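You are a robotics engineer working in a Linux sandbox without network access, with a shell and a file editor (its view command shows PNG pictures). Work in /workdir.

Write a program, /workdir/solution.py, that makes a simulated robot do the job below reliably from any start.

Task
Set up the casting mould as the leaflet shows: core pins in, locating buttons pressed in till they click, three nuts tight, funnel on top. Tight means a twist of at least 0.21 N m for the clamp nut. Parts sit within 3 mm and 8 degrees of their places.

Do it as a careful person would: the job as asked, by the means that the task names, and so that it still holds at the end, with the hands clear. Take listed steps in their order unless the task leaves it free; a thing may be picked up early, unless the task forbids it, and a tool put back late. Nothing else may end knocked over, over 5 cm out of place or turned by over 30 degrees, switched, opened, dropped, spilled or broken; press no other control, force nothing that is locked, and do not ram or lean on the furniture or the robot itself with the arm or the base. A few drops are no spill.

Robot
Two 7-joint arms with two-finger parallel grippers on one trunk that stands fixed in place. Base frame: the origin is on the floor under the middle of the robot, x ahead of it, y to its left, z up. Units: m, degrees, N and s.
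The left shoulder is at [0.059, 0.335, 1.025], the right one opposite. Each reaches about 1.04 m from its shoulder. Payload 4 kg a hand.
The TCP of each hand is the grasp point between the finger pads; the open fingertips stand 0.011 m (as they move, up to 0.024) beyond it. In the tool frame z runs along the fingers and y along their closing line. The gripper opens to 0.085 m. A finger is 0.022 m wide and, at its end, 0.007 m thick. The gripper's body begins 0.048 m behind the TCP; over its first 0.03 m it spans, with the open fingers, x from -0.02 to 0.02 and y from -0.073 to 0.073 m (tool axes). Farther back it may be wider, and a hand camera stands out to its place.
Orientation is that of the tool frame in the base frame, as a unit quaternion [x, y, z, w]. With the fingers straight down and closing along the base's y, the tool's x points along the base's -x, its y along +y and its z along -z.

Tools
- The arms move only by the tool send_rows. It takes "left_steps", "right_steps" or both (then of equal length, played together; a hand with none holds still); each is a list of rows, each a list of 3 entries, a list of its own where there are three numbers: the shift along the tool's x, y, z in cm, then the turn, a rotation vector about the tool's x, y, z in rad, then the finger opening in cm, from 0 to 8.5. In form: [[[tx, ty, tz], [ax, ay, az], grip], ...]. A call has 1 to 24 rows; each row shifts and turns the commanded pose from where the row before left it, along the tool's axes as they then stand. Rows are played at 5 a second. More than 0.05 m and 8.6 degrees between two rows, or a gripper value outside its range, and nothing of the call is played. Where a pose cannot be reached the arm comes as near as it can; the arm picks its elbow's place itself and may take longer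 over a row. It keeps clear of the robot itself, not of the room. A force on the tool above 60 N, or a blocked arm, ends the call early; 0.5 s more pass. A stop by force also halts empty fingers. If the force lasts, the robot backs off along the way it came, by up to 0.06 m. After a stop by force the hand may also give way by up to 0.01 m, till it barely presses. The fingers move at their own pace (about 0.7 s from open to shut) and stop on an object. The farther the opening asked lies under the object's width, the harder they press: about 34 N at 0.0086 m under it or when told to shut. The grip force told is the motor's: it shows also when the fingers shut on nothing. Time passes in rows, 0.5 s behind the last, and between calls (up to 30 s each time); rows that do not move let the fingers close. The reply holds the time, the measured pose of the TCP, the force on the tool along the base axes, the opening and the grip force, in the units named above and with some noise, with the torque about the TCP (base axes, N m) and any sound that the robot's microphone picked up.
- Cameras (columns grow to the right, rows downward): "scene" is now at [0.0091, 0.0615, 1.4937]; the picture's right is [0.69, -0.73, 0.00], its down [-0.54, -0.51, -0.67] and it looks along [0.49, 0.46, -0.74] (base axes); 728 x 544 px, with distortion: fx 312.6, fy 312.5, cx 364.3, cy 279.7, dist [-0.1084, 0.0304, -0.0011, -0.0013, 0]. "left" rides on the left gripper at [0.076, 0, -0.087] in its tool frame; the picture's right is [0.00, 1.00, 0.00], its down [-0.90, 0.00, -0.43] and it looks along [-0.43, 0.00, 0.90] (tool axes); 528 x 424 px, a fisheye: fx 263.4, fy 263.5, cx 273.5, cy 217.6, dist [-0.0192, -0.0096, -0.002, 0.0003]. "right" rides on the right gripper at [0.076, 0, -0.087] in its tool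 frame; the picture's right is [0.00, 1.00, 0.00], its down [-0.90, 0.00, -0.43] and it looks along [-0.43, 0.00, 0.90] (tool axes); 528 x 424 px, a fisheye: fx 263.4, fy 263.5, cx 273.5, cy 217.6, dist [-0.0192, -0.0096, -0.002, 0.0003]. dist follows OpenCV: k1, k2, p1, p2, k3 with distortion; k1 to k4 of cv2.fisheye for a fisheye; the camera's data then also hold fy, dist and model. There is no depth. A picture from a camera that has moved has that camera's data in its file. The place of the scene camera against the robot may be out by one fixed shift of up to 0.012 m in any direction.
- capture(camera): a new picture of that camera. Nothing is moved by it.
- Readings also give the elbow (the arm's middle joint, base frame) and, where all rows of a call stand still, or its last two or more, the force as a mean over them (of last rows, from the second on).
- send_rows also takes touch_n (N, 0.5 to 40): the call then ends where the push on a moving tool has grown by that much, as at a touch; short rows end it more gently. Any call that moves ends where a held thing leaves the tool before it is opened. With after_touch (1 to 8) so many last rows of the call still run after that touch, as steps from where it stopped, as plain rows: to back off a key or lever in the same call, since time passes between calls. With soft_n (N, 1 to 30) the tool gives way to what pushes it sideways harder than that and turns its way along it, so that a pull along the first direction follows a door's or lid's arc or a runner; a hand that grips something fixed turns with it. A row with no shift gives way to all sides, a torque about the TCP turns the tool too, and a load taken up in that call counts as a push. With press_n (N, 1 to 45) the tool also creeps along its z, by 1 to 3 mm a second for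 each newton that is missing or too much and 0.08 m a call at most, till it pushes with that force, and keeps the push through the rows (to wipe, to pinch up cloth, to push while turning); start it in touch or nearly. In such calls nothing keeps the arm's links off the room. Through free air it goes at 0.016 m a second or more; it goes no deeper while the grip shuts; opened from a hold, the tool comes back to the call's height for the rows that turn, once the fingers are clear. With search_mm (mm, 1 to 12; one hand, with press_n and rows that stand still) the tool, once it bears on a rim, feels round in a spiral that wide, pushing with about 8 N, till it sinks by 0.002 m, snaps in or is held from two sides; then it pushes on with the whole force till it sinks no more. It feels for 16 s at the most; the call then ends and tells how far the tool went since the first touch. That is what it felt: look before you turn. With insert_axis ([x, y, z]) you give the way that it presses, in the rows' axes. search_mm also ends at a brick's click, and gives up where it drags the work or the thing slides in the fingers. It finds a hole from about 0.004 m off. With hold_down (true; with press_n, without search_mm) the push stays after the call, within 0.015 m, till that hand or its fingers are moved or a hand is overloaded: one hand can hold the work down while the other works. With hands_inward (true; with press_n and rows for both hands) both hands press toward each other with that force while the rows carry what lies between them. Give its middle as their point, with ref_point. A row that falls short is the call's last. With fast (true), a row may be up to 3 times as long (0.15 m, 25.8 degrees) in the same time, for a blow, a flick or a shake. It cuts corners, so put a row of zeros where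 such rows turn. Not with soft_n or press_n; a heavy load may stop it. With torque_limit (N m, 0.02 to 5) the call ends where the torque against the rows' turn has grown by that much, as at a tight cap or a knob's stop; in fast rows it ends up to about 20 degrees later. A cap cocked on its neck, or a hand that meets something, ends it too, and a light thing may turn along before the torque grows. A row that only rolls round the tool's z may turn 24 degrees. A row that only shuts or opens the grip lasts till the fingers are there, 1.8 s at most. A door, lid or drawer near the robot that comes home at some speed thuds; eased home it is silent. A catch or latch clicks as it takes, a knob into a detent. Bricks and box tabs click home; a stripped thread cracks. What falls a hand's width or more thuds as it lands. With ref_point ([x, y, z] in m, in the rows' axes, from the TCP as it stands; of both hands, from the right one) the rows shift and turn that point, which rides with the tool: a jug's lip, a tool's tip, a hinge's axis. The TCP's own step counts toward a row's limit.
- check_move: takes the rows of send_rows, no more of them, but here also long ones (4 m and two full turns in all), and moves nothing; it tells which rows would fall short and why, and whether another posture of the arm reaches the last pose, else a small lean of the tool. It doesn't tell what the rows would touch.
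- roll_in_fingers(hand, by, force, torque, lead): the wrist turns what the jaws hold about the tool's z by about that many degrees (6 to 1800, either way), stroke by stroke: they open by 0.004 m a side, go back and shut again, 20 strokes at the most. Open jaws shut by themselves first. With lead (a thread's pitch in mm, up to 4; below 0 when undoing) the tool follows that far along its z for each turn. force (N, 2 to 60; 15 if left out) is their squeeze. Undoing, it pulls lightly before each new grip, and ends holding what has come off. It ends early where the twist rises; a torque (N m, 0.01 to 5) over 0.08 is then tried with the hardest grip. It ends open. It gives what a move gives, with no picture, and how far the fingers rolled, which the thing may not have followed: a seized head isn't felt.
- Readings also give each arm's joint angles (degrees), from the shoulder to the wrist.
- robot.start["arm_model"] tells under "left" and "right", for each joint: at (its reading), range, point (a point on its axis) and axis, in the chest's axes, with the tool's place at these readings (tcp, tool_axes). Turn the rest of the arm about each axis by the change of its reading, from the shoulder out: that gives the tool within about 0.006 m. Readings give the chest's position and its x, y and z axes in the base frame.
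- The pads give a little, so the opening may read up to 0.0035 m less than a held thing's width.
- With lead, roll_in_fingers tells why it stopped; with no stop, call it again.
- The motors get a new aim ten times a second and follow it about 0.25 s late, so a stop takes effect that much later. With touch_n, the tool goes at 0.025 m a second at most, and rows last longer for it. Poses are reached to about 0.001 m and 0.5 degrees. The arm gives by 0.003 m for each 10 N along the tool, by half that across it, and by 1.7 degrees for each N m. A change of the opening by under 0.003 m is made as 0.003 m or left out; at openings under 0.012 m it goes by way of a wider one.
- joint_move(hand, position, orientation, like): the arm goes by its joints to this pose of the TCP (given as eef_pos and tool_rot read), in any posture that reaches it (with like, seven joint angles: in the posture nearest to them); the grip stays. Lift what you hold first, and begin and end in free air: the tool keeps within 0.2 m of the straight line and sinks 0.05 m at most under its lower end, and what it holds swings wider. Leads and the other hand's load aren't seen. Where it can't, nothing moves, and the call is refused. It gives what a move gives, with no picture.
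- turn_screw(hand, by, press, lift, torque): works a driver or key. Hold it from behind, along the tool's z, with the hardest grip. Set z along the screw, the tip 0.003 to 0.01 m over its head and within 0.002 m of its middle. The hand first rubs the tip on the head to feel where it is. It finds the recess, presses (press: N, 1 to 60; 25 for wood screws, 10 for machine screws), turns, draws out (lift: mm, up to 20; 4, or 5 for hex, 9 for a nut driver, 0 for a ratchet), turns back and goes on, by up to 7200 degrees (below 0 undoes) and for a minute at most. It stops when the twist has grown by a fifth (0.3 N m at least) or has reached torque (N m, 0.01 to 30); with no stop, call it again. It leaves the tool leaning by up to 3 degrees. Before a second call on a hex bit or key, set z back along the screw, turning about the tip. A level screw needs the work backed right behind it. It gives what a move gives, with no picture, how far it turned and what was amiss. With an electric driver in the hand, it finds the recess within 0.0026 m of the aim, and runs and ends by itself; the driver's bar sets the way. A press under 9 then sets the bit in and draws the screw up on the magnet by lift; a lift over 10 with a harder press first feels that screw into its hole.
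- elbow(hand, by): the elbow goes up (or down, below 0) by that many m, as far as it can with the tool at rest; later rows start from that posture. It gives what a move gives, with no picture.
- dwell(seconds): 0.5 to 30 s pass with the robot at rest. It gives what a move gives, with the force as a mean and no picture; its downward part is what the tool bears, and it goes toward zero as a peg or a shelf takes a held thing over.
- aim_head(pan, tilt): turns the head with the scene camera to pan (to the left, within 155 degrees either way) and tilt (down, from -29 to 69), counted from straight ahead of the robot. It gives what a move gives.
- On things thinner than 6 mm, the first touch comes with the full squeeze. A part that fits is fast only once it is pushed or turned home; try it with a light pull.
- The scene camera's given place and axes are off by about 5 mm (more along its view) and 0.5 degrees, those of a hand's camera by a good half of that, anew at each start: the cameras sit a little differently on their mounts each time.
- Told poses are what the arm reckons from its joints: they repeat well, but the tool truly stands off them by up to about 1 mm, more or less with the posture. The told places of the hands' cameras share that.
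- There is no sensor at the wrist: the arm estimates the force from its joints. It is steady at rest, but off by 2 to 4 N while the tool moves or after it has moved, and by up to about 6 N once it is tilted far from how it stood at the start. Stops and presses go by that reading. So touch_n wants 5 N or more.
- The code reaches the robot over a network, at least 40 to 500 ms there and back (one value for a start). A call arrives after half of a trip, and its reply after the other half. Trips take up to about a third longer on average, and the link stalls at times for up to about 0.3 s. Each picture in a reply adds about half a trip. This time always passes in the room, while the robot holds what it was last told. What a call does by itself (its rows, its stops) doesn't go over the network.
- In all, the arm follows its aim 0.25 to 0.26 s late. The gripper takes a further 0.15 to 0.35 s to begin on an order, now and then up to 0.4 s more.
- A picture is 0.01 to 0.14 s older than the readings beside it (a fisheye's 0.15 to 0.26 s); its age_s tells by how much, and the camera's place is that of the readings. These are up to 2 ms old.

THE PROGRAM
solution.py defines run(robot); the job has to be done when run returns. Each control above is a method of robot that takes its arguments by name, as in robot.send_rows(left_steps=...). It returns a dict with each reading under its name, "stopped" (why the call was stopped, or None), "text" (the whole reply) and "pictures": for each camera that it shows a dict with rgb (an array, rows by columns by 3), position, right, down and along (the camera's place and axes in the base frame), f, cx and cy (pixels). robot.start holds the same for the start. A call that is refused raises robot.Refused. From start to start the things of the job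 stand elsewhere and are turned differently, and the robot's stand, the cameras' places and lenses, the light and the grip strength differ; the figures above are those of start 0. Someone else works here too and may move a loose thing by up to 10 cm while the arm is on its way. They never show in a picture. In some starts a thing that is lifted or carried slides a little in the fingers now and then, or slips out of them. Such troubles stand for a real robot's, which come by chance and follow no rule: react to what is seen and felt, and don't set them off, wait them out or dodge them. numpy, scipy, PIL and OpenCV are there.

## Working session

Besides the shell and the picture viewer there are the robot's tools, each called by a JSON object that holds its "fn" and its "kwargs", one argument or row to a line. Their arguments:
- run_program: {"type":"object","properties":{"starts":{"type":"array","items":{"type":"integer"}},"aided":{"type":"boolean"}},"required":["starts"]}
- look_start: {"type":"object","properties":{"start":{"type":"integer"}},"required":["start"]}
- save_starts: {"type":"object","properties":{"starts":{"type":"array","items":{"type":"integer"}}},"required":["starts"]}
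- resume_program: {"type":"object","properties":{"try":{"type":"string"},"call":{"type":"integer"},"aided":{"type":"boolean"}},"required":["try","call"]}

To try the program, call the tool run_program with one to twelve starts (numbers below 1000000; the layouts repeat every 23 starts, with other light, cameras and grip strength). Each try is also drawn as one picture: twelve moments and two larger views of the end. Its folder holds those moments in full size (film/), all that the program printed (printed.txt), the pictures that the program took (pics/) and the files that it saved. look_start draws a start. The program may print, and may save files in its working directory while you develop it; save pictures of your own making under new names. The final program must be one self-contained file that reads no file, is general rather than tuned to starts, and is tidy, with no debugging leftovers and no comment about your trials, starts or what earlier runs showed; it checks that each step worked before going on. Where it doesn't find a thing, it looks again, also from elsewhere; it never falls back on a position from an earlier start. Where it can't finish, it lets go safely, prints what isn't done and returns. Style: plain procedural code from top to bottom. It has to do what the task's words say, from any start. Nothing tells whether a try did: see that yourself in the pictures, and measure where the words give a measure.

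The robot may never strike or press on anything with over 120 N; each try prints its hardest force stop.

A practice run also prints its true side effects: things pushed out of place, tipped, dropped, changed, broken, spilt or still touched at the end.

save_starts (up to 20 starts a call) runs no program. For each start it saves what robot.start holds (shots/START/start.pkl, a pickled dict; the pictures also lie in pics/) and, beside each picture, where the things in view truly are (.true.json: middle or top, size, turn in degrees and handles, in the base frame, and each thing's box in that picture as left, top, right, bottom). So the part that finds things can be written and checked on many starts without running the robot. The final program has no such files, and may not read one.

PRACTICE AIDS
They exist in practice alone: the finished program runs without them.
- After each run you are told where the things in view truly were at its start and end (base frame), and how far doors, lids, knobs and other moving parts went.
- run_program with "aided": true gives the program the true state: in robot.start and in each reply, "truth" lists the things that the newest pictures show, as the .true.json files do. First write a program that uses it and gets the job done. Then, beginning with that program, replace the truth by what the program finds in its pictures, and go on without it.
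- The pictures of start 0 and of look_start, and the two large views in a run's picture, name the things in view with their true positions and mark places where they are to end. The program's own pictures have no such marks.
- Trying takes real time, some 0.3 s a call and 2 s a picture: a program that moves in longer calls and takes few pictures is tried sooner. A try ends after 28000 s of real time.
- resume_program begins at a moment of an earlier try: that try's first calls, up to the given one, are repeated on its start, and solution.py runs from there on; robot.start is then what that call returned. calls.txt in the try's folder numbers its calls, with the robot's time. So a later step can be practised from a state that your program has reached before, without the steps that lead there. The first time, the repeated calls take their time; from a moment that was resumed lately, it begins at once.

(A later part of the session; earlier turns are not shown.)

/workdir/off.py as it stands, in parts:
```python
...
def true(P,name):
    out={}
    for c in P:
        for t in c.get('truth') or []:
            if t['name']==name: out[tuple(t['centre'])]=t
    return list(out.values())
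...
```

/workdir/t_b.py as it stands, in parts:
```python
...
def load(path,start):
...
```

```bash
cd /workdir && cat src/75_look.py src/80_plan.py src/85_handle.py
```

```text
# ---------------------------------------------------------------- looking

CAMERA = np.array([0.076, 0.0, -0.087])


def balls_of(hand):
    arm = W.arms[hand]
    balls = hand_balls(min(arm.opening, WIDE) if arm.held is None else width(hand))
    return balls if arm.held is None else np.vstack([balls, arm.held.balls])


def travel(hand, goal, around=None, pace=0.04):
    """Takes the hand to the pose by a clear way, after the other hand has made room."""
    for other in HANDS:
        if other != hand and gap(measured(other)[0], rest_pose(other)) > 0.05:
            go(other, rest_pose(other), solids(), 0.04)
    go(hand, goal, solids() if around is None else around, pace)


def go(hand, goal, around, pace):
    goal = unwound(hand, goal)
    way = find_way(hand, where(hand), goal, balls_of(hand), around)
    if way is None:
        raise Trouble("no clear way for the %s hand" % hand)
    stopped = follow(hand, way, pace)
    if stopped or effort(where(hand), goal) > 0.012:
        raise Trouble("the %s hand did not get there: %s" % (hand, stopped or "it fell short"))


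def in_sight(pose, target, around):
    camera = pose[:3] + tool_axes(pose) @ CAMERA
    return distances(np.linspace(target, camera, 40)[2:], around).min() > 0.004


def look_poses(hand, target, spot, around, hiding, tilts, prefer):
    """Clear poses that have the target at this spot of the tool frame, the handiest first."""
    here, balls, options = where(hand), balls_of(hand), []
    for yaw, tilt in product(range(0, 360, 15), tilts):
        pose = np.r_[0, 0, 0, yaw, tilt].astype(float)
        pose = unwound(hand, shifted(pose, target - tool_axes(pose) @ spot))
        strain = posture(hand, pose).strain
        if strain < 0.98:
            options.append((effort(here, pose) + 0.006 * abs(tilt) + max(strain - 0.85, 0) + prefer(pose), pose))
    return (pose for _, pose in sorted(options, key=lambda option: option[0])
            if clearance(hand, pose, balls, around) > 0.012 and in_sight(pose, target, hiding))


def look(hand, target, spot, hiding, earlier=(), tilts=(0, 15, 30, 45, -20)):
    """A picture with the target at about that spot of the tool frame, from another side than the earlier ones."""
    def prefer(pose):
        sight = unit(pose[:3] + tool_axes(pose) @ CAMERA - target)
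        return sum(2 * max(0, 0.55 - np.linalg.norm(sight - unit(eye(view)[0] - target))) for view in earlier)

    for farther in (0, 0.015, 0.035, 0.07, 0.14):
        for pose in islice(look_poses(hand, target, spot + farther * UP, solids(), hiding, tilts, prefer), 3):
            if find_way(hand, where(hand), pose, balls_of(hand), solids()):
                travel(hand, pose)
                return balance(capture(hand))
    raise Trouble("the %s hand cannot get a look" % hand)


def look_at(hand, thing, earlier=()):
    spot = np.array([0.045, 0, 0.115] if thing.shape.radius > 0.03 else [0.04, 0, 0.055])
    return look(hand, middle(thing) + (0.012 if thing.shape.radius > 0.02 else 0.004) * UP, spot, solids(thing), earlier)


def nearest_hand(place):
    return min(W.hands, key=lambda hand: gap(W.arms[hand].shoulder, place))


def scan():
    """Closer pictures of every stretch of the bench."""
    bench, views = W.bench, []
    cells = np.array([[x * (1 if y else -1), y, 0] for y in (-1, 0, 1) for x in (-1, 0, 1)]) * np.r_[bench.half - 0.09, 0]
    spots = [spot for spot in cells @ turn_z(bench.yaw).T + bench.centre if on_bench(spot)]
    for hand in W.hands[::-1]:
        for spot in spots:
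            if gap(W.arms[hand].shoulder, spot) < 0.08 + gap(W.arms[nearest_hand(spot)].shoulder, spot):
                with suppress(Trouble):
                    views.append(look(hand, spot + 0.01 * UP, np.array([0.04, 0, 0.17]), furniture()))
    return views


def overview(hand):
    """Pictures of the whole bench from above the leaflet's height."""
    shoulder = W.arms[hand].shoulder
    ahead, side = bearing(W.middle - shoulder), 1 if hand == "right" else -1
    poses = []
    for turn, tilt, back in ((35, 25, 0), (90, 10, 0.05), (270, 10, 0.05), (325, 25, 0)):
        place = shoulder + (np.clip(gap(W.middle, shoulder), 0.42, 0.5) - back) * heading(ahead)
        poses.append(unwound(hand, np.r_[place[:2], W.top + LEAFLET_HEIGHT + 0.055, ahead + side * turn, tilt]))
    views = []
    for pose in poses if effort(where(hand), poses[0]) < effort(where(hand), poses[-1]) else poses[::-1]:
        travel(hand, pose)
        views.append(capture(hand))
    return views


def find_station():
    """Where the job stands, by the red mould half as the head camera sees it."""
    pan, tilt = W.robot.start["head pan, tilt"]
    for turn, nod in ((0, 0), (30, 0), (-30, 0), (0, -15), (70, 0), (-70, 0), (110, 0), (-110, 0)):
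        if turn or nod:
            call("aim_head", pan=float(np.clip(pan + turn, -150, 150)), tilt=tilt + nod)
        place = red_disc(make_view(W.robot.capture(camera="scene")["pictures"]["scene"]))
        if place is not None and 0.5 < place[2] < 1.1 and gap(place, [0, 0]) < 1.1:
            return place
    raise Trouble("the mould is not in sight")


def fit(thing, views, reach=0.004, known=None):
    """Fits a part that rests on something to the pictures, from a rough place."""
    form = thing.shape
    hiding = [solid for other in (W.things if known is None else known) if other is not thing for solid in solids_of(other)]
    turning = lying(thing) or form.period > 0
    turns = np.arange(0, 360, 12) if lying(thing) else np.arange(0, form.period, 3) if form.period else (0,)
    found = search(thing, views, reach, 0.002 if form.radius > 0.02 else 0.001, turns, hiding)
    return refine(found, views, [0.005, 0.005, 0, 0, 0, 10 * turning], hiding)


def survey():
    """Sets the hand cameras right and finds the bench and everything on it."""
    W.middle = find_station()
    W.top, views = W.middle[2], []
    for hand in sorted(HANDS, key=lambda hand: gap(W.arms[hand].shoulder, W.middle)):
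        if views and gap(W.arms[hand].shoulder, W.middle) > 0.85:
            continue
        fresh = overview(hand)
        discs = [disc for disc in map(red_disc, fresh) if disc is not None]
        if discs and not views:
            W.middle = np.median(discs, axis=0)
            W.top = W.middle[2]
        views += [balance(view) for view in fresh]
        calibrate(hand, fresh, 0.0015, 0.018)
        calibrate(hand, fresh, 0.0012, 0.004)
        W.hands.append(hand)
    rack = fit(part("rack", candidates("rack", views, W.middle, 0.3, [])[0][0]), views, 0.03)
    foot, yaw = find_leaflet(views, yaw_of(rack))
    find_bench(views, foot, yaw)
    closer = scan()
    for hand in W.hands[::-1]:
        calibrate(hand, [view for view in views + closer if view.hand == hand], 0.0011, 0.003)
    find_bench(views + closer, foot, yaw)
    rack.position[2] = W.top
    W.things = [fit(rack, closer)]
    for kind, count in (("lower", 1), ("upper", 1), ("plate", 1), ("table", 1), ("funnel", 1), ("nut", 3), ("pin", 3)):
        for place, likeness in candidates(kind, closer, W.bench.centre, 0.45, W.things, count):
            if likeness > 0.4:
                W.things.append(fit(part(kind, place), closer, 0.02 if kind == "funnel" else 0.007))
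    return closer


# ---------------------------------------------------------------- planning a pick and place

PAD = 0.011  # half the width of a finger
# The lowest and the highest level that the pads take, the radius of the hole for one finger, the outer radius.
GRIPS = {"lower": (0.007, HALF, 0.0175, 0.075), "upper": (0.003, HALF, 0.0175, 0.075),
         "plate": (0.001, PLATE, 0.0182, 0.031), "funnel": (0.024, 0.046, 0, 0.027), "nut": (0.003, 0.014, 0, 0.015),
         "pin": (0.0095, 0.019, 0, 0.0065), "button": (0.009, 0.016, 0, 0.0065)}
TILTS = (0, 10, -10, 20, -20, 30, -30, -40, -50, -60)


def grasp(thing, yaw, tilt, side):
    """The hand's pose on an upright part, and the part's width there. side: which finger takes the rim."""
    low, high, hole, radius = GRIPS[thing.kind]
    sine, cosine = np.sin(np.radians(abs(tilt))), np.cos(np.radians(tilt))
    level = low + PAD * sine
    ahead = ((high - level) * sine / cosine + PAD / cosine - PAD * cosine) / 2
    inner = np.sqrt(max(hole ** 2 - (ahead + PAD * cosine) ** 2, 0)) if hole else -radius
    tip = thing.position + level * UP + np.sign(tilt) * ahead * heading(yaw) + side * (radius + inner) / 2 * heading(yaw + 90)
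    return with_tip_at(tip, yaw, tilt, radius - inner), radius - inner


def grasp_lying(thing, turn, lean):
    """The hand's pose on a lying pin or button, with the fingers leaning towards its shank by lean.

    Leaning that way they leave the end of the shank free to stand on. turn: the yaw from the way the shank points.
    """
    along = bearing(-thing.axes[:, 2])
    sine, cosine = np.sin(np.radians(abs(lean))), np.cos(np.radians(lean))
    forward = thing.shape.height / 2 - 0.002 - PAD * cosine if lean > 0 else -0.003 - PAD * cosine * (lean < -15) / 2
    tip = middle(thing) + forward * heading(along) + (0.0008 - thing.shape.radius + PAD * sine) * UP
    return with_tip_at(tip, along + turn, lean if abs(wrap(turn)) < 90 else -lean, 0.013), 0.013


def with_tip_at(tip, yaw, tilt, opening):
    pose = np.r_[tip, yaw, tilt]
    return shifted(pose, -tip_reach(opening) * tool_axes(pose)[:, 2])


def grip_pose(thing, grip):
    if lying(thing):
        return grasp_lying(thing, grip.turn, grip.lean)
    return grasp(thing, grip.turn + (yaw_of(thing) if thing.shape.period else 0), grip.lean, grip.side)


def body_balls(thing):
    """The part as balls [x, y, z, radius] in its own frame."""
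    form = thing.shape
    if form.radius < 0.01:
        return np.array([[0, 0, 0.004, 0.004], [0, 0, 0.014, 0.0065], [0, 0, form.height - 0.006, 0.0065]])
    size = min(form.height / 2, 0.012)
    levels = {size, form.height - size}
    rings = [r for r in np.arange(form.radius - size, 0, -2.5 * size)]
    return np.array([[*(r * heading(a))[:2], z, size] for z in levels for r in rings
                     for a in np.linspace(0, 360, int(3.5 * r / size) + 3, endpoint=False)])


def in_hand(thing, position, axes):
    """The part as it lies in the frame of a tool at that place."""
    held = Record(thing=thing, position=(thing.position - position) @ axes, axes=axes.T @ thing.axes)
    balls = body_balls(thing)
    held.balls = np.c_[balls[:, :3] @ held.axes.T + held.position, balls[:, 3]]
    return held


def upright_pose(held, place, yaw, part_yaw=None):
    """The hand's pose, at about that yaw, that has the held part upright at the place."""
    pose = np.r_[0, 0, 0, yaw, np.degrees(np.arctan2(-held.axes[0, 2], -held.axes[2, 2]))]
    if part_yaw is not None:
        pose[3] += wrap(part_yaw - bearing(tool_axes(pose) @ held.axes[:, 0]), 120)
    return shifted(pose, place - tool_axes(pose) @ held.position)


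def lying_pose(held, place, yaw):
    """The hand's pose that lays the held pin or button on the bench at the place."""
    tilt = wrap(np.degrees(np.arctan2(-held.axes[0, 2], -held.axes[2, 2])) + 90, 180)
    pose, form = np.r_[0, 0, 0, yaw, tilt], held.thing.shape
    return shifted(pose, place + form.radius * UP - tool_axes(pose) @ (held.position + held.axes[:, 2] * form.height / 2))


def rating(hand, pose, opening, rise, around):
    """How awkward it is to come down from rise above to the pose with that opening; None if it cannot be done."""
    strain = posture(hand, pose).strain
    if strain > 0.975:
        return None
    strain = max(strain, posture(hand, shifted(pose, rise * UP)).strain)
    if strain > 0.985:
        return None
    balls = hand_balls(opening)
    over_bench = ((balls[48:, :3] @ tool_axes(pose)[2] + pose[2]) - balls[48:, 3]).min() - W.top
    room = clearance(hand, pose, balls, around)
    if room < 0.0005 or over_bench < 0.003:
        return None
    return 4 * max(strain - 0.88, 0) + 100 * max(0.006 - room, 0) + 10 * max(0.025 - room, 0)


def slack(thing):
    """How much wider than the part the fingers open."""
    return 0.011 if thing.shape.radius < 0.01 else 0.014


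def grips(thing):
    """All the grips that a hand can take on the part, the handiest first."""
    form, found = thing.shape, []
    around = solids(thing)[1:]
    if lying(thing):
        choices = [(turn + skew, lean, 0) for turn in (0, 180) for skew in (0, -20, 20, -40, 40)
                   for lean in (20, 30, 60, 70, 45, 0, -15, -30, -45, -60)]
    elif form.period:
        skews = (0,) if thing.kind == "plate" else (0, -10, 10, -20, 20)
        choices = [(third + 60 + skew - 90 * side, tilt, side) for third in THIRDS for skew in skews
                   for side in (-1, 1) for tilt in TILTS if abs(tilt) <= 30]
    else:
        choices = product(range(0, 360, 15), TILTS, [0])
    for (turn, lean, side), hand in product(choices, W.hands):
        grip = Record(hand=hand, turn=turn, lean=lean, side=side)
        grip.pose, grip.width = grip_pose(thing, grip)
        skew = abs(wrap(turn, 180)) if lying(thing) else 0
        grip.opening = min(grip.width + slack(thing) + 0.0003 * skew, WIDE)
        cost = rating(hand, grip.pose, grip.opening, HOVER, around)
        if cost is not None:
            grip.held = in_hand(thing, grip.pose[:3], tool_axes(grip.pose))
            grip.cost = cost + 0.02 * abs(grip.pose[4]) + 0.02 * skew
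            grip.stands_up = not lying(thing) or (skew == 0 and lean > 0)
            found.append(grip)
    return sorted(found, key=lambda grip: grip.cost)


HOVER = 0.035


def cheapest(options, cost_of):
    """The cheapest of (grip, place, yaw) for grips in order of their cost, trying no more of them than needed."""
    best = None
    for grip, place, yaw in options:
        if best and grip.cost >= best.cost:
            break
        cost = cost_of(grip, place, yaw)
        if cost is not None and (best is None or grip.cost + cost < best.cost):
            best = Record(grip=grip, place=place, yaw=yaw, cost=grip.cost + cost)
    return best


def plan_to_seat(thing, seat, usable):
    """The best way to take the part straight to its seat, or None."""
    around, rated = solids(thing, *supports(seat)) + stud_solids(seat), {}

    def cost_of(grip, place, yaw):
        key = (grip.hand, grip.lean, yaw, grip.turn % 120 if seat.shape.period else 0, grip.side)
        if key not in rated:
            pose = upright_pose(grip.held, place, yaw, yaw_of(seat) if seat.shape.period else None)
            rated[key] = rating(grip.hand, pose, grip.opening, W.top + STUD_TOP + 0.01 - place[2], around)
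        return rated[key]

    limit = {"nut": 0, "button": 10}.get(thing.kind, 40)
    yaws = range(0, 360, 120 if seat.shape.period else 15)
    return cheapest(((grip, seat.position, yaw) for grip in usable if abs(grip.lean) <= limit for yaw in yaws), cost_of)


def supports(seat):
    return [thing for thing in W.things if thing.kind == "table" or (thing.seated and thing.shape.period)]


def stud_solids(seat):
    return [post(stud, 0.0045, W.top + STUD_TOP) for stud in stud_places(the("table"))
            if gap(stud, seat.position) > 0.01]


def the(kind):
    return next(thing for thing in W.things if thing.kind == kind)


def free_spots(thing, hand):
    """Places on the bench where the part can be set down, the roomiest and handiest first."""
    spots = level_grid(W.bench.centre, W.top, 0.45, 0.015).reshape(-1, 3)
    spots = spots[on_bench(spots, max(thing.shape.radius, 0.035))]
    room = distances(spots, solids(thing)[1:]) - thing.shape.radius
    far = [np.linalg.norm((spots - W.arms[h].shoulder)[:, :2], axis=1) for h in (builder(), hand)]
    edge = sum(~on_bench(spots, margin) for margin in (0.05, 0.07))
    cost = (15 * np.maximum(0.045 - room, 0) + 15 * np.maximum(far[0] - 0.62, 0) + 2 * np.maximum(far[1] - 0.62, 0)
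            + 0.08 * edge + 0.3 * np.linalg.norm(spots - thing.position, axis=1))
    cost[room < 0.01] = np.inf
    found = []
    while len(found) < 12 and np.isfinite(cost.min()):
        found.append((spots[cost.argmin()], cost.min()))
        cost[np.linalg.norm(spots - found[-1][0], axis=1) < 0.035] = np.inf
    return found


def plan_to_bench(thing, usable, pose_for):
    """The best way to set the part down again where it is handier, or None."""
    around, rated = solids(thing)[1:], {}
    spots = {hand: free_spots(thing, hand) for hand in W.hands}

    def cost_of(grip, spot, yaw):
        key = (grip.hand, grip.lean, grip.turn * (pose_for is lying_pose), round(grip.pose[4]), grip.side, *spot[0], yaw)
        if key not in rated:
            pose = pose_for(grip.held, spot[0], yaw)
            costs = [rating(grip.hand, pose, grip.opening, HOVER, around), spot[1], 0.02 * abs(pose[4]) * lying(thing)]
            if pose_for is lying_pose and costs[0] is not None:
                axes = tool_axes(pose)
                laid = part(thing.kind, pose[:3] + axes @ grip.held.position, axes @ grip.held.axes)
                costs.append(rating(builder(), grasp_lying(laid, 0, 30)[0], 0.024, HOVER, around))
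            rated[key] = None if None in costs else sum(costs)
        return rated[key]

    best = cheapest(((grip, spot, yaw) for grip in usable for spot in spots[grip.hand] for yaw in range(0, 360, 20)), cost_of)
    if best:
        best.place = best.place[0]
    return best


def builder():
    return min(W.hands, key=lambda hand: gap(W.arms[hand].shoulder, the("table").position))


def plan(thing, seat):
    """The next move of the part: to its seat if that can be done, else upright or at least nearer."""
    usable = grips(thing)
    best = None if lying(thing) else plan_to_seat(thing, seat, usable)
    if best:
        best.goal = "seat"
        return best
    best = plan_to_bench(thing, [grip for grip in usable if grip.stands_up], upright_pose)
    if best:
        best.goal = "stand"
        return best
    best = plan_to_bench(thing, usable, lying_pose) if lying(thing) else None
    if best:
        best.goal = "lay"
        return best
    raise Trouble("no hand can take the %s" % thing.kind)


def seat_of(kind, index=0):
    """A part of that kind as it sits in the finished mould."""
    table = the("table")
    circle, first, level = {"lower": (0, 0, 0), "pin": (PIN_CIRCLE, 60, HALF - SHANK), "button": (BUTTON_CIRCLE, 0, HALF - SHANK),
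                            "upper": (0, 0, HALF), "plate": (0, 0, 2 * HALF), "nut": (STUD_CIRCLE, 0, 2 * HALF + PLATE),
                            "funnel": (0, 0, 2 * HALF + PLATE - SPIGOT)}[kind]
    place = table.position + circle * heading(yaw_of(table) + first + 120 * index) + (TABLE_TOP + level) * UP
    return part(kind, place, table.axes)


# ---------------------------------------------------------------- picking and placing

def update(thing, fitted):
    vars(thing).update(position=fitted.position, axes=fitted.axes, score=fitted.score)


def follow_hand(hand):
    """The held part, moved to where the hand now has it."""
    held, (position, axes) = W.arms[hand].held, measured(hand)
    held.thing.position, held.thing.axes = position + axes @ held.position, axes @ held.axes
    return held.thing


def look_in_hand(hand):
    """Sees how the part really lies in the fingers."""
    view, thing = balance(capture(hand)), follow_hand(hand)
    position, axes = measured(hand)
    freedom = [0.002, 0.0005, 0.001, 1, 3, 2 * (thing.shape.period > 0)]
    update(thing, refine(thing, [view], freedom, frame=turn_z(where(hand)[3])))
    W.arms[hand].held = in_hand(thing, position, axes)
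    return view


def pick(thing, grip):
    hand, arm = grip.hand, W.arms[grip.hand]
    arm.opening = grip.opening
    travel(hand, shifted(grip.pose, HOVER * UP))
    view = balance(capture(hand))
    update(thing, refine(thing, [view], [0.003, 0.003, 0, 0, 0, 2 * (thing.shape.period > 0)]))
    pose = unwound(hand, grip_pose(thing, grip)[0])
    follow(hand, [shifted(pose, HOVER * UP)])
    if follow(hand, [pose], touch_n=7):
        raise Trouble("the fingers met something on their way down to the %s" % thing.kind)
    settle(hand, pose)
    set_opening(hand, max(grip.width - 0.012, 0))
    arm.held = in_hand(thing, *measured(hand))
    follow(hand, [shifted(pose, 0.02 * UP)], pace=0.01)
```

```bash
cd /workdir && cat devtail.py off.py mk.sh rs.sh e8.py t_b.py; ls runs shots | head -80
```

```text
import pickle,time,os
PICS=[]; TAG=['']; CALLS=[0]
_call=call
def call(control,**a):
    CALLS[0]+=1
    return _call(control,**a)
def capture(hand):
    call("dwell", seconds=0.5); CALLS[0]+=1
    o=W.robot.capture(camera=hand); c=dict(o['pictures'][hand])
    a=W.arms[hand]
    c.update(hand=hand,tag=TAG[0],truth=o.get('truth'),tool=measured(hand),width=width(hand),q=W.now[hand+'_joint angles'],pose=where(hand),time=W.now['time'],fix=a.camera_fix,top=getattr(W,'top',None),
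       held=a.held and (a.held.thing.kind,a.held.position,a.held.axes),things=[(t.kind,t.position,t.axes,t.seated) for t in W.things])
    PICS.append(c)
    return make_view(o["pictures"][hand], hand, measured(hand), width(hand))
def dump():
    pickle.dump(PICS,open('pics.pkl','wb'))
def save(name):
    call("dwell", seconds=0.5)
    d={k:v for k,v in vars(W).items() if k not in('robot','now')}; d['now']={k:v for k,v in W.now.items() if k!='pictures'}
    pickle.dump(d,open('state_%s.pkl'%name,'wb')); print('[saved %s at t=%.2f]'%(name,W.now['time']))
def restore(robot,path):
    vars(W).update(pickle.load(open(path,'rb'))); W.robot=robot; W.now.update(robot.start)
    for t in W.things: t.shape=SHAPES[t.kind]
def begin(robot):
    W.robot,W.now,W.bench,W.things,W.hands=robot,dict(robot.start),None,[],[]
    W.arms={h:read_arm(h) for h in HANDS}
    for h in HANDS: W.arms[h].command=measured(h)
NAMES={'table':'mould table','lower':'lower mould half','upper':'upper mould half','plate':'clamp plate','funnel':'pouring funnel','nut':'clamp nut','pin':'core pin','button':'locating button'}
def truths(kind):
    out={}
    for c in [W.robot.start]+PICS:
        for t in c.get('truth') or []:
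            if t['name']==NAMES[kind]: out[tuple(t['centre'])]=t
    return list(out.values())
def tpart(kind,t):
    c=np.array(t['centre'])
    if t['tilt']>45:
        ax=turn_z(t["yaw"]+180)@turn_y(90); return part(kind,np.r_[c[:2],W.top+0.0065]-ax[:,2]*SHAPES[kind].height/2,ax)
    return part(kind,np.r_[c[:2],W.top+t['foot_top_z'][0]-0.87],turn_z(t['yaw']+90))
def tnow(kind):
    return [(t['centre'],t['yaw'],t['tilt']) for t in (W.now.get('truth') or [])+(PICS[-1].get('truth') or [] if PICS else []) if t['name']==NAMES[kind]]
def st(hand,msg=''):
    p=where(hand); print(msg,p*[1000,1000,1000,1,1],'w%.1f'%(width(hand)*1000),'F',np.array(W.now[hand+'_contact_force']),'T',np.round(W.now[hand+'_torque'],2).tolist(),W.now.get('stopped') or '')
np.set_printoptions(suppress=True,linewidth=200,precision=1)
def see(h,m):
    a=W.arms[h]; look_in_hand(h); st(h,m); print('   ',a.held.position*1000,(a.held.axes[:,2]*57.3),'%.2f'%bearing(a.held.axes[:,0]),'%.2f'%a.held.thing.score)
def extra():
    return [l for l in W.now['text'].split('\n') if not l.startswith(('left_','right_','time','chest','head','left joints','right joints','stopped in'))]
def refit_mould(view):
    T=the('table'); top=[t for t in W.things if t.seated and t.shape.period][-1]
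    hide=[s for t in W.things if t is not top and t is not T for s in solids_of(t)]+solids_of(T)[1:]
    f=refine(top,[view],[0.002,0.002,0,0,0,1],hide); d=f.position-top.position; turn=f.axes@top.axes.T
    print('   mould',d*1000,'%.2f %.2f'%(bearing(turn[:,0]),f.score))
    c=top.position.copy()
    for t in W.things:
        if t is T or t.seated: t.position=c+d+turn@(t.position-c); t.axes=turn@t.axes
def retruth(B):
    T=[t for t in PICS[-1]['truth'] if t['name']==NAMES[B.kind]]; t=min(T,key=lambda t:gap(t['centre'],middle(B)))
    print('   truth',t['centre'],t['yaw'],t['tilt'],'thought',middle(B)*1000,round(bearing(-B.axes[:,2]))); update(B,tpart(B.kind,t))
import pickle,glob,time,sys
exec(''.join(open(f).read() for f in sorted(glob.glob('/workdir/src/*.py'))))
def setup(start):
    d=pickle.load(open(f'/workdir/shots/{start%23}/start.pkl','rb'))
    W.__dict__.clear(); W.robot=Record(start=d); W.now=dict(d); W.arms={h:read_arm(h) for h in HANDS}
def true(P,name):
    out={}
    for c in P:
        for t in c.get('truth') or []:
            if t['name']==name: out[tuple(t['centre'])]=t
    return list(out.values())
def mv(c): return balance(make_view(c,c['hand'],c['tool'],c['width']))
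def grid(ims,cols):
    ims=list(ims)
    while len(ims)%cols: ims.append(ims[0]*0)
    return np.vstack([np.hstack(ims[i:i+cols]) for i in range(0,len(ims),cols)])
def show(im): return np.clip(im[...,::-1]*110,0,255).astype(np.uint8).copy()
np.set_printoptions(suppress=True,linewidth=200,precision=2)
NAMES={'table':'mould table','lower':'lower mould half','upper':'upper mould half','plate':'clamp plate','funnel':'pouring funnel','nut':'clamp nut','pin':'core pin','button':'locating button'}
def tpart(kind,t,top=0.87):
    c=np.array(t['centre'])
    if t['tilt']>45:
        ax=turn_z(t["yaw"]+180)@turn_y(90); return part(kind,np.r_[c[:2],top+0.0065]-ax[:,2]*SHAPES[kind].height/2,ax)
    return part(kind,np.r_[c[:2],top+t['foot_top_z'][0]-0.87],turn_z(t['yaw']+90))
def draw(thing,view,size=300,solids=(),half=None):
    e=outline(thing,view,solids); c=project(view,middle(thing)); 
    if not len(e.pixels): return np.zeros((size,size,3),np.uint8)
    half=half or np.abs(e.pixels-c).max()*1.15+5; k=size/2/half
    M=np.array([[k,0,size/2-k*c[0]],[0,k,size/2-k*c[1]]])
    im=cv2.warpAffine(show(view.rgb),M,(size,size),flags=cv2.INTER_CUBIC)
    for p in e.pixels@M[:,:2].T+M[:,2]:
        if 0<=p[0]<size-1 and 0<=p[1]<size-1: im[int(round(p[1])),int(round(p[0]))]=(0,255,0)
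    cv2.putText(im,'%.2f'%thing.score,(3,14),0,0.5,(0,255,255))
    return im
def loadrun(path,last=True):
    s=int(path.rstrip('/').split('start')[-1]); setup(s)
    P=pickle.load(open(path+'/pics.pkl','rb')); W.top=P[-1]['top']; W.bench=None; W.things=[]
    W.middle=np.array(true(P,'lower mould half')[0]['centre'])
    f=glob.glob(path+'/state_a.pkl')
    if f:
        d=pickle.load(open(f[0],'rb')); W.bench=d['bench']; W.things=d['things']; W.hands=d['hands']
        for t in W.things: t.shape=SHAPES[t.kind]
    for c in P:
        if c['fix'] is not None: W.arms[c['hand']].camera_fix=c['fix']
    V=[mv(c) for c in P]
    for v,c in zip(V,P): v.tag=c['tag']; v.c=c
    return P,V
#!/bin/bash
cat src/*.py "$@" > solution.py
#!/bin/bash
# prints call number for saved states of a run
grep -o "saved .* at t=[0-9.]*" runs/$1/printed.txt | while read a n b t; do t=${t#t=}; echo -n "$n: "; awk -v t=$t '$4=="dwell" && ($2-t)^2<0.006{print $1}' runs/$1/calls.txt; done
_scan=scan
def scan():
    TAG[0]='scan'; return _scan()
def run(robot):
    begin(robot)
    try:
        for h in HANDS: swing_to(h,rest_pose(h))
        TAG[0]='over'
        try: survey()
        except Trouble as e: print('survey',e); return
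        b=W.bench; print('bench',b.half*1000,np.array(b.leaflet)*1000,round(W.top,4),[round(1000*min([gap(t.position,x['centre']) for x in truths(t.kind)]+[9])) for t in W.things[1:]],sum(c['tag']=='scan' for c in PICS),W.now['time'])
        B=[tpart('button',t) for t in truths('button')]; W.things+=B
        for t in sorted(B,key=lambda t:nearest_hand(t.position)!=W.hands[0]):
            h=nearest_hand(t.position); V=[]
            for k in range(5):
                TAG[0]='button' if k<2 else 'near'
                try:
                    V.append(look_at(h,t,V) if k<2 else look(h,middle(t)+0.004*UP,np.array([0.083,0,-0.012]),solids(t),V[2:],(30,20,40))); PICS[-1]['target']=middle(t)
                except Trouble as e: print(k,e)
        save('a')
    finally: dump()
from off import *
import os
def load(path,start):
    P=pickle.load(open(path,'rb')); setup(start)
    W.middle=np.array(true(P,'lower mould half')[0]['centre']); W.top=0.868; W.bench=None
    V=[mv(c) for c in P]
    for v,c in zip(V,P): v.tag=c['tag']; v.c=c
    cache=path+'.cal'
    if os.path.exists(cache):
        f=pickle.load(open(cache,'rb'))
        for h in f: W.arms[h].camera_fix=f[h]
        W.top=0.87
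        return P,V
    f={}
    for h in HANDS:
        o=[v for v in V if v.hand==h and v.tag=='over']
        if not o: continue
        W.top=0.868
        calibrate(h,o,0.0015,0.018); r=calibrate(h,o,0.0012,0.004); print(h,r,W.arms[h].camera_fix*1000,W.top)
        a=[v for v in V if v.hand==h]
        r=calibrate(h,a[:14],0.001,0.003); print(h,r,W.arms[h].camera_fix*1000,W.top)
        f[h]=W.arms[h].camera_fix
    pickle.dump(f,open(cache,'wb'))
    W.top=0.87
    return P,V
if __name__=='__main__':
    for s in (4,22):
        t=time.time(); P,V=load(f'runs/011_start{s}/pics.pkl',s); print(time.time()-t)
runs:
002_start1
004_start7
005_start0
006_start0
007_start0
008_start5
009_start22
010_start1
010_start22
010_start4
011_start22
011_start4
012_start22
013_start22
014_start22
015_start22
016_start22
017_start22
018_start0
018_start1
018_start11
018_start14
018_start15
018_start5
018_start8
018_start9

shots:
0
1
10
11
12
13
14
15
16
17
18
19
2
20
21
22
3
4
5
6
7
8
9
```

```bash
cd /workdir && cat e6.py e7.py; ls runs/016_start22 runs/017_start22 shots/22; ./rs.sh 016_start22; cat runs/017_start22/printed.txt | head -60; python3 -c "
import json
d=json.load(open('/workdir/shots/22/pics/000_scene.true.json'))
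print(json.dumps(d)[:3500])"
```

```text
def run(robot):
    begin(robot)
    try:
        for h in HANDS: swing_to(h,rest_pose(h))
        TAG[0]='over'; survey(); print('top',W.top); W.top=0.87
        W.things=[W.things[0]]; W.things[0].position[2]=0.87
        for k in NAMES:
            for t in truths(k):
                p=tpart(k,t)
                if k=='plate': p.position+=0.0185*heading(t['yaw']-90)
                W.things.append(p)
        T=the('table'); R=turn_z(yaw_of(T)-90); o=T.position
        W.bench=Record(centre=o+R@[-0.14,0.065,0],yaw=yaw_of(T)-90,half=np.array([0.3,0.29]),leaflet=(-0.28,0.14,0.105))
        save('a')
        L=the('lower'); p=plan(L,seat_of('lower')); h=p.grip.hand
        TAG[0]='table'; V=[]
        for k in range(2): V.append(look_at(h,T,V))
        update(T,fit(T,V,0.004)); print('table',T.position*1000,yaw_of(T),T.score)
        TAG[0]='lower'; v=look_at(h,L); update(L,fit(L,[v],0.05)); print('lower',L.position*1000,yaw_of(L),L.score)
        p=plan(L,seat_of('lower')); print(p.grip.pose,p.grip.width,p.grip.turn,p.grip.side)
        pick(L,p.grip); st(h,'picked'); print(L.position*1000,yaw_of(L),L.score)
        a=W.arms[h]; print(a.held.position*1000,a.held.axes.round(3).tolist())
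        look_in_hand(h); print(a.held.position*1000,a.held.axes.round(3).tolist(),L.score)
        seat=seat_of('lower'); pose=unwound(h,upright_pose(a.held,seat.position,p.yaw,yaw_of(seat)))
        rise=STUD_TOP-TABLE_TOP
        travel(h,shifted(pose,(rise+0.006)*UP),solids(L)); st(h,'above')
        look_in_hand(h); print(a.held.position*1000,a.held.axes.round(3).tolist(),L.score)
        pose=unwound(h,upright_pose(a.held,seat.position,p.yaw,yaw_of(seat)))
        settle(h,shifted(pose,(rise+0.002)*UP)); st(h,'settled'); print(pose*[1000,1000,1000,1,1])
        save('b')
        for dz in (-0.004,-0.01,-0.025,-0.045,-0.064):
            s=follow(h,[shifted(pose,(rise+dz)*UP)],pace=0.004,touch_n=8); st(h,dz)
            if s: break
        print(W.now['text'])
        set_opening(h,p.grip.opening); a.held=None; st(h,'open')
        follow(h,[shifted(where(h),0.07*UP)]); capture(h); print(tnow('lower'),tnow('table'))
        update(L,seat); L.seated=True
        save('c')
    finally: dump()
def pick2(thing, grip):
    hand, arm = grip.hand, W.arms[grip.hand]
    arm.opening = grip.opening
    travel(hand, shifted(grip.pose, HOVER * UP))
    view = balance(capture(hand))
    pose = unwound(hand, grip_pose(thing, grip)[0])
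    if follow(hand, [pose], touch_n=7): st(hand,'touch')
    settle(hand, pose)
    set_opening(hand, 0); st(hand,'shut')
    arm.held = in_hand(thing, *measured(hand))
    follow(hand, [shifted(pose, 0.02 * UP)], pace=0.01)
def run(robot):
    restore(robot,'/workdir/runs/016_start22/state_d.pkl')
    try:
        h='left'; a=W.arms[h]
        for i,B in enumerate([t for t in W.things if t.kind=='button']):
          for n in range(4):
            TAG[0]='button'; v=look_at(h,B); retruth(B); B.position+=[-0.0007,0.0003,0]
            seat=seat_of('button',i)
            p=plan(B,seat)
            if p.goal=='stand':
                p=plan_to_bench(B,[g for g in grips(B) if g.stands_up and g.lean==(30,20,45)[i]],upright_pose) or p; p.goal='stand'
            print(i,p.goal,p.grip.lean,p.grip.turn,p.place*1000,p.yaw)
            TAG[0]='hover'; pick2(B,p.grip); TAG[0]='held'; capture(h)
            if p.goal!='seat':
                pose=unwound(h,(upright_pose if p.goal=='stand' else lying_pose)(a.held,p.place,p.yaw))
                travel(h,shifted(pose,0.02*UP),solids(B)); capture(h); follow_hand(h); print([t for t in tnow('button') if gap(t[0],B.position)<0.03][:1],middle(B)*1000)
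                follow(h,[shifted(pose,0.0004*UP)],pace=0.004); st(h,'down'); follow_hand(h)
                set_opening(h,p.grip.opening); a.held=None
                follow(h,[shifted(pose,0.035*UP)],pace=0.01)
                continue
            pose=unwound(h,upright_pose(a.held,seat.position,p.yaw))
            travel(h,shifted(pose,0.016*UP),solids(B))
            v=look_in_hand(h); print('   ',a.held.position*1000,(a.held.axes[:,2]*57.3),B.score); refit_mould(v)
            pose=unwound(h,upright_pose(a.held,seat_of('button',i).position,p.yaw))
            settle(h,shifted(pose,0.0105*UP)); print((where(h)-pose)*[1000,1000,1000,1,1])
            s=follow(h,[shifted(pose,-0.002*UP)],pace=0.002,touch_n=8); print((where(h)-pose)*[1000,1000,1000,1,1],W.now[h+'_contact_force'],bool(s),extra())
            W.p,W.pose=p,pose; save('e%d'%i)
            set_opening(h,p.grip.opening); a.held=None
            follow(h,[shifted(pose,0.03*UP)]); capture(h); print(tnow('button')[:3])
            update(B,seat_of('button',i)); B.seated=True
            break
        save('f')
    finally: dump()
runs/016_start22:
calls.txt
film
film.png
pics
pics.pkl
printed.txt
solution.py
state_d.pkl

runs/017_start22:
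calls.txt
film
film.png
pics
pics.pkl
printed.txt
solution.py
state_f.pkl

shots/22:
pics
start.pkl
d: 150
   truth [0.346, 0.723, 0.877] -92.0 90 thought [346.  723.  876.5] -92
0 lay 0 0 [390. 605. 870.] 0
shut [345.8 726.6 895.4 267.7   0.2] w13.2 F [-1.   1.1 -1. ] T [-0.09, -0.07, -0.01] 
[([0.39, 0.605, 0.898], -91.0, 91)] [390.1 605.2 897.1]
down [386.7 605.9 896.8 360.1   0.7] w12.9 F [-0.8  1.4 -0.3] T [-0.14, -0.07, -0.04] 
   truth [0.39, 0.602, 0.877] -91.0 90 thought [390.2 605.5 877.9] 0
0 stand 30 0 [495. 515. 870.] 120
shut [389.2 617.7 900.8 269.1  29.9] w0.0 F [-3.   3.   6.8] T [-0.12, -0.37, 0.07] 
[] [495.2 514.9 899.9]
down [483.  536.2 895.8 120.3 -60.1] w0.0 F [-3.1  3.1 -1.8] T [-0.51, -0.45, 0.35] 
   truth [0.428, 0.288, 0.877] -37.0 90 thought [495.  515.1 880.4] -50
0 lay 0 160 [435. 500. 870.] 80
shut [424.6 290.4 894.7 123.1   0.2] w14.9 F [-2.4  1.   0.3] T [-0.07, -0.32, -0.06] 
[([0.433, 0.498, 0.897], 156.0, 91)] [434.1 500.1 896.5]
down [435.1 503.8 906.6  80.    0.6] w0.0 F [ 0.4  1.8 -1. ] T [-0.19, 0.24, 0.04] stopped in row 5 (left hand): the held thing left the tool; the commanded pose is now the measured one
   truth [0.437, 0.5, 0.877] -8.0 90 thought [435.6 500.6 888.4] -80
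0 stand 30 0 [480. 530. 870.] 120
shut [421.7 504.7 900.9 352.   30.1] w0.0 F [-3.   4.5  7.2] T [-0.24, 0.16, -0.08] 
[] [479.4 529.8 900.7]
down [465.5 549.5 896.  119.9 -59.8] w0.0 F [-1.7  2.2 -1. ] T [-0.38, -0.32, 0.21] 
   truth [0.619, 0.255, 0.877] 167.0 90 thought [428.  288.  876.5] -37
1 lay 0 20 [420. 500. 870.] 80
shut [621.1 254.8 895.3 187.1  -0.2] w14.9 F [-1.   0.3  0. ] T [0.04, -0.03, 0.03] 
[([0.44, 0.501, 0.876], -7.0, 90)] [420.  499.4 896. ]
down [417.5 496.5 899.3  80.2  -0.1] w12.9 F [-4.1 -0.8 10.5] T [0.05, -0.2, -0.02] 
   truth [0.418, 0.499, 0.877] -8.0 90 thought [418.9 499.1 880.5] 60
1 stand 30 0 [525. 665. 870.] 160
shut [402.8 502.2 900.6 351.8  30.5] w0.0 F [-3.9  1.8  7.1] T [-0.16, 0.09, -0.07] 
[] [524.8 664.8 900.3]
down [502.1 672.  895.  159.7 -59.6] w0.0 F [-0.7  2.5  0.5] T [-0.27, 0.23, -0.05] 
   truth [0.394, 0.606, 0.877] 78.0 90 thought [525.  664.4 880.3] -97
1 stand 45 180 [390. 605. 870.] 340
shut [389.8 589.8 895.4 257.8 -45.2] w0.0 F [-0.6  0.8 -0.5] T [0.14, 0.22, -0.04] stopped in row 1 (left hand): the held thing left the tool; the commanded pose is now the measured one
[] [390.6 605.  900. ]
down [372.7 611.8 896.4 339.8  44.8] w0.0 F [-1.3  1.6 -0.2] T [-0.25, 0.06, 0.06] 
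   truth [0.403, 0.633, 0.877] -112.0 90 thought [390.4 605.2 879.5] -120
1 stand 30 0 [525. 665. 870.] 160
shut [407.4 646.  898.8 247.7  29.8] w13.5 F [0.5 0.3 1.7] T [-0.14, -0.24, 0.05] 
[([0.524, 0.662, 0.898], -4.0, 82)] [525.  664.6 900.4]
down [503.5 672.6 894.4 159.8 -60.2] w13.5 F [-0.9  1.5 -1.5] T [-0.17, -0.09, 0.06] 
   truth [0.446, 0.5, 0.876] -8.0 90 thought [619.  255.  876.5] 167
2 stand 30 0 [450. 650. 870.] 300
shut [431.6 502.3 898.9 351.9  30.6] w13.2 F [-2.8  2.2  4.4] T [-0.3, 0.02, -0.01] 
[([0.449, 0.648, 0.898], -62.0, 83)] [450.4 649.6 900.1]
down [461.6 630.2 894.8 299.9 -59.5] w13.2 F [ 0.   0.4 -0.7] T [0.34, 0.18, -0.1] 
   truth [0.449, 0.648, 0.876] -70.0 90 thought [450.3 649.6 881. ] 39
2 lay 0 180 [450. 635. 870.] 0
shut [447.3 651.2 896.  109.8  -0.1] w20.1 F [ 0.5 -0.4  0.7] T [0.1, 0.16, 0.01] 
[([0.45, 0.635, 0.896], 179.0, 91)] [449.8 635.6 895.5]
down [453.2 635.6 895.9 359.5  -0. ] w20.1 F [-1.6  0.5  2.7] T [-0.05, -0.06, 0.09] 
   truth [0.45, 0.636, 0.876] 179.0 90 thought [450.2 635.8 876.4] 180
2 stand 30 0 [420. 605. 870.] 320
shut [463.8 637.  901.5 178.7  29.7] w0.0 F [0.7 2.  5.2] T [0.04, 0.13, -0.28] 
[] [419.9 605.1 900.3]
down [438.4 588.4 895.2 319.9 -60.3] w0.0 F [-2.2 -0.8 -0.4] T [0.25, -0.1, -0.48] 
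   truth [0.445, 0.637, 0.877] 172.0 90 thought [420.  605.4 880.7] 42
2 stand 30 0 [420. 605. 870.] 320
shut [458.5 634.7 899.9 171.8  30.1] w13.5 F [-0.5  0.3  2.2] T [0.02, -0.05, -0.08] 
[([0.419, 0.603, 0.9], 118.0, 83)] [419.9 604.3 900.4]
down [438.  589.8 894.8 319.9 -59.8] w13.5 F [ 0.4 -1.5  1.3] T [0.13, -0.03, -0.27] 
{"time_s": 0.0, "things": [{"name": "mould table", "centre": [0.535, 0.39, 0.907], "size": [0.16, 0.16, 0.074], "yaw": -90.0, "tilt": 0, "foot_top_z": [0.87, 0.944], "box": [366, 236, 433, 299]}, {"name": "lower mould half", "centre": [0.435, 0.56, 0.878], "size": [0.15, 0.15, 0.016], "yaw": -70.0, "tilt": 0, "foot_top_z": [0.87, 0.886], "box": [289, 241, 351, 288]}, {"name": "core pin", "centre": [0.343, 0.421, 0.882], "size": [0.013, 0.013, 0.024], "yaw": -126.0, "tilt": 0, "foot_top_z": [0.87, 0.894], "box": [333, 308, 339, 317]}, {"name": "core pin", "centre": [0.516, 0.279, 0.882], "size": [0.013, 0.013, 0.024], "yaw": 46.0, "tilt": 0, "foot_top_z": [0.87, 0.894], "box": [432, 292, 438, 301]}, {"name": "core pin", "centre": [0.388, 0.25, 0.882], "size": [0.013, 0.013, 0.024], "yaw": 68.0, "tilt": 0, "foot_top_z": [0.87, 0.894], "box": [410, 336, 418, 346]}, {"name": "upper mould half", "centre": [0.613, 0.57, 0.878], "size": [0.15, 0.15, 0.016], "yaw": -105.0, "tilt": 0, "foot_top_z": [0.87, 0.886], "box": [335, 208, 390, 247]}, {"name": "clamp plate", "centre": [0.433, 0.73, 0.874], "size": [0.137, 0.119, 0.008], "yaw": -87.0, "tilt": 0, "foot_top_z": [0.87, 0.878], "box": [244, 224, 292, 259]}, {"name": "pouring funnel", "centre": [0.653, 0.341, 0.893], "size": [0.054, 0.054, 0.046], "yaw": -84.0, "tilt": 0, "foot_top_z": [0.87, 0.916], "box": [432, 236, 455, 262]}, {"name": "locating button", "centre": [0.346, 0.723, 0.877], "size": [0.013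, 0.013, 0.02], "yaw": -92.0, "tilt": 90, "foot_top_z": [0.87, 0.883], "box": [246, 251, 253, 257]}, {"name": "locating button", "centre": [0.428, 0.288, 0.877], "size": [0.013, 0.013, 0.02], "yaw": -37.0, "tilt": 90, "foot_top_z": [0.87, 0.883], "box": [404, 318, 414, 324]}, {"name": "locating button", "centre": [0.619, 0.255, 0.877], "size": [0.013, 0.013, 0.02], "yaw": 167.0, "tilt": 90, "foot_top_z": [0.87, 0.883], "box": [462, 274, 470, 281]}, {"name": "clamp nut", "centre": [0.73, 0.304, 0.877], "size": [0.03, 0.03, 0.014], "yaw": 48.0, "tilt": 0, "foot_top_z": [0.87, 0.884], "box": [463, 240, 475, 250]}, {"name": "clamp nut", "centre": [0.818, 0.334, 0.877], "size": [0.03, 0.03, 0.014], "yaw": -10.0, "tilt": 0, "foot_top_z": [0.87, 0.884], "box": [468, 220, 480, 229]}, {"name": "clamp nut", "centre": [0.801, 0.248, 0.877], "size": [0.03, 0.03, 0.014], "yaw": -68.0, "tilt": 0, "foot_top_z": [0.87, 0.884], "box": [494, 236, 506, 245]}, {"name": "fan setting", "centre": [0.581, -0.1, 0.807], "size": [0.13, 0.078, 0.014], "yaw": -90.0, "tilt": 0, "foot_top_z": [0.8, 0.814], "box": [558, 367, 622, 421]}]}
```

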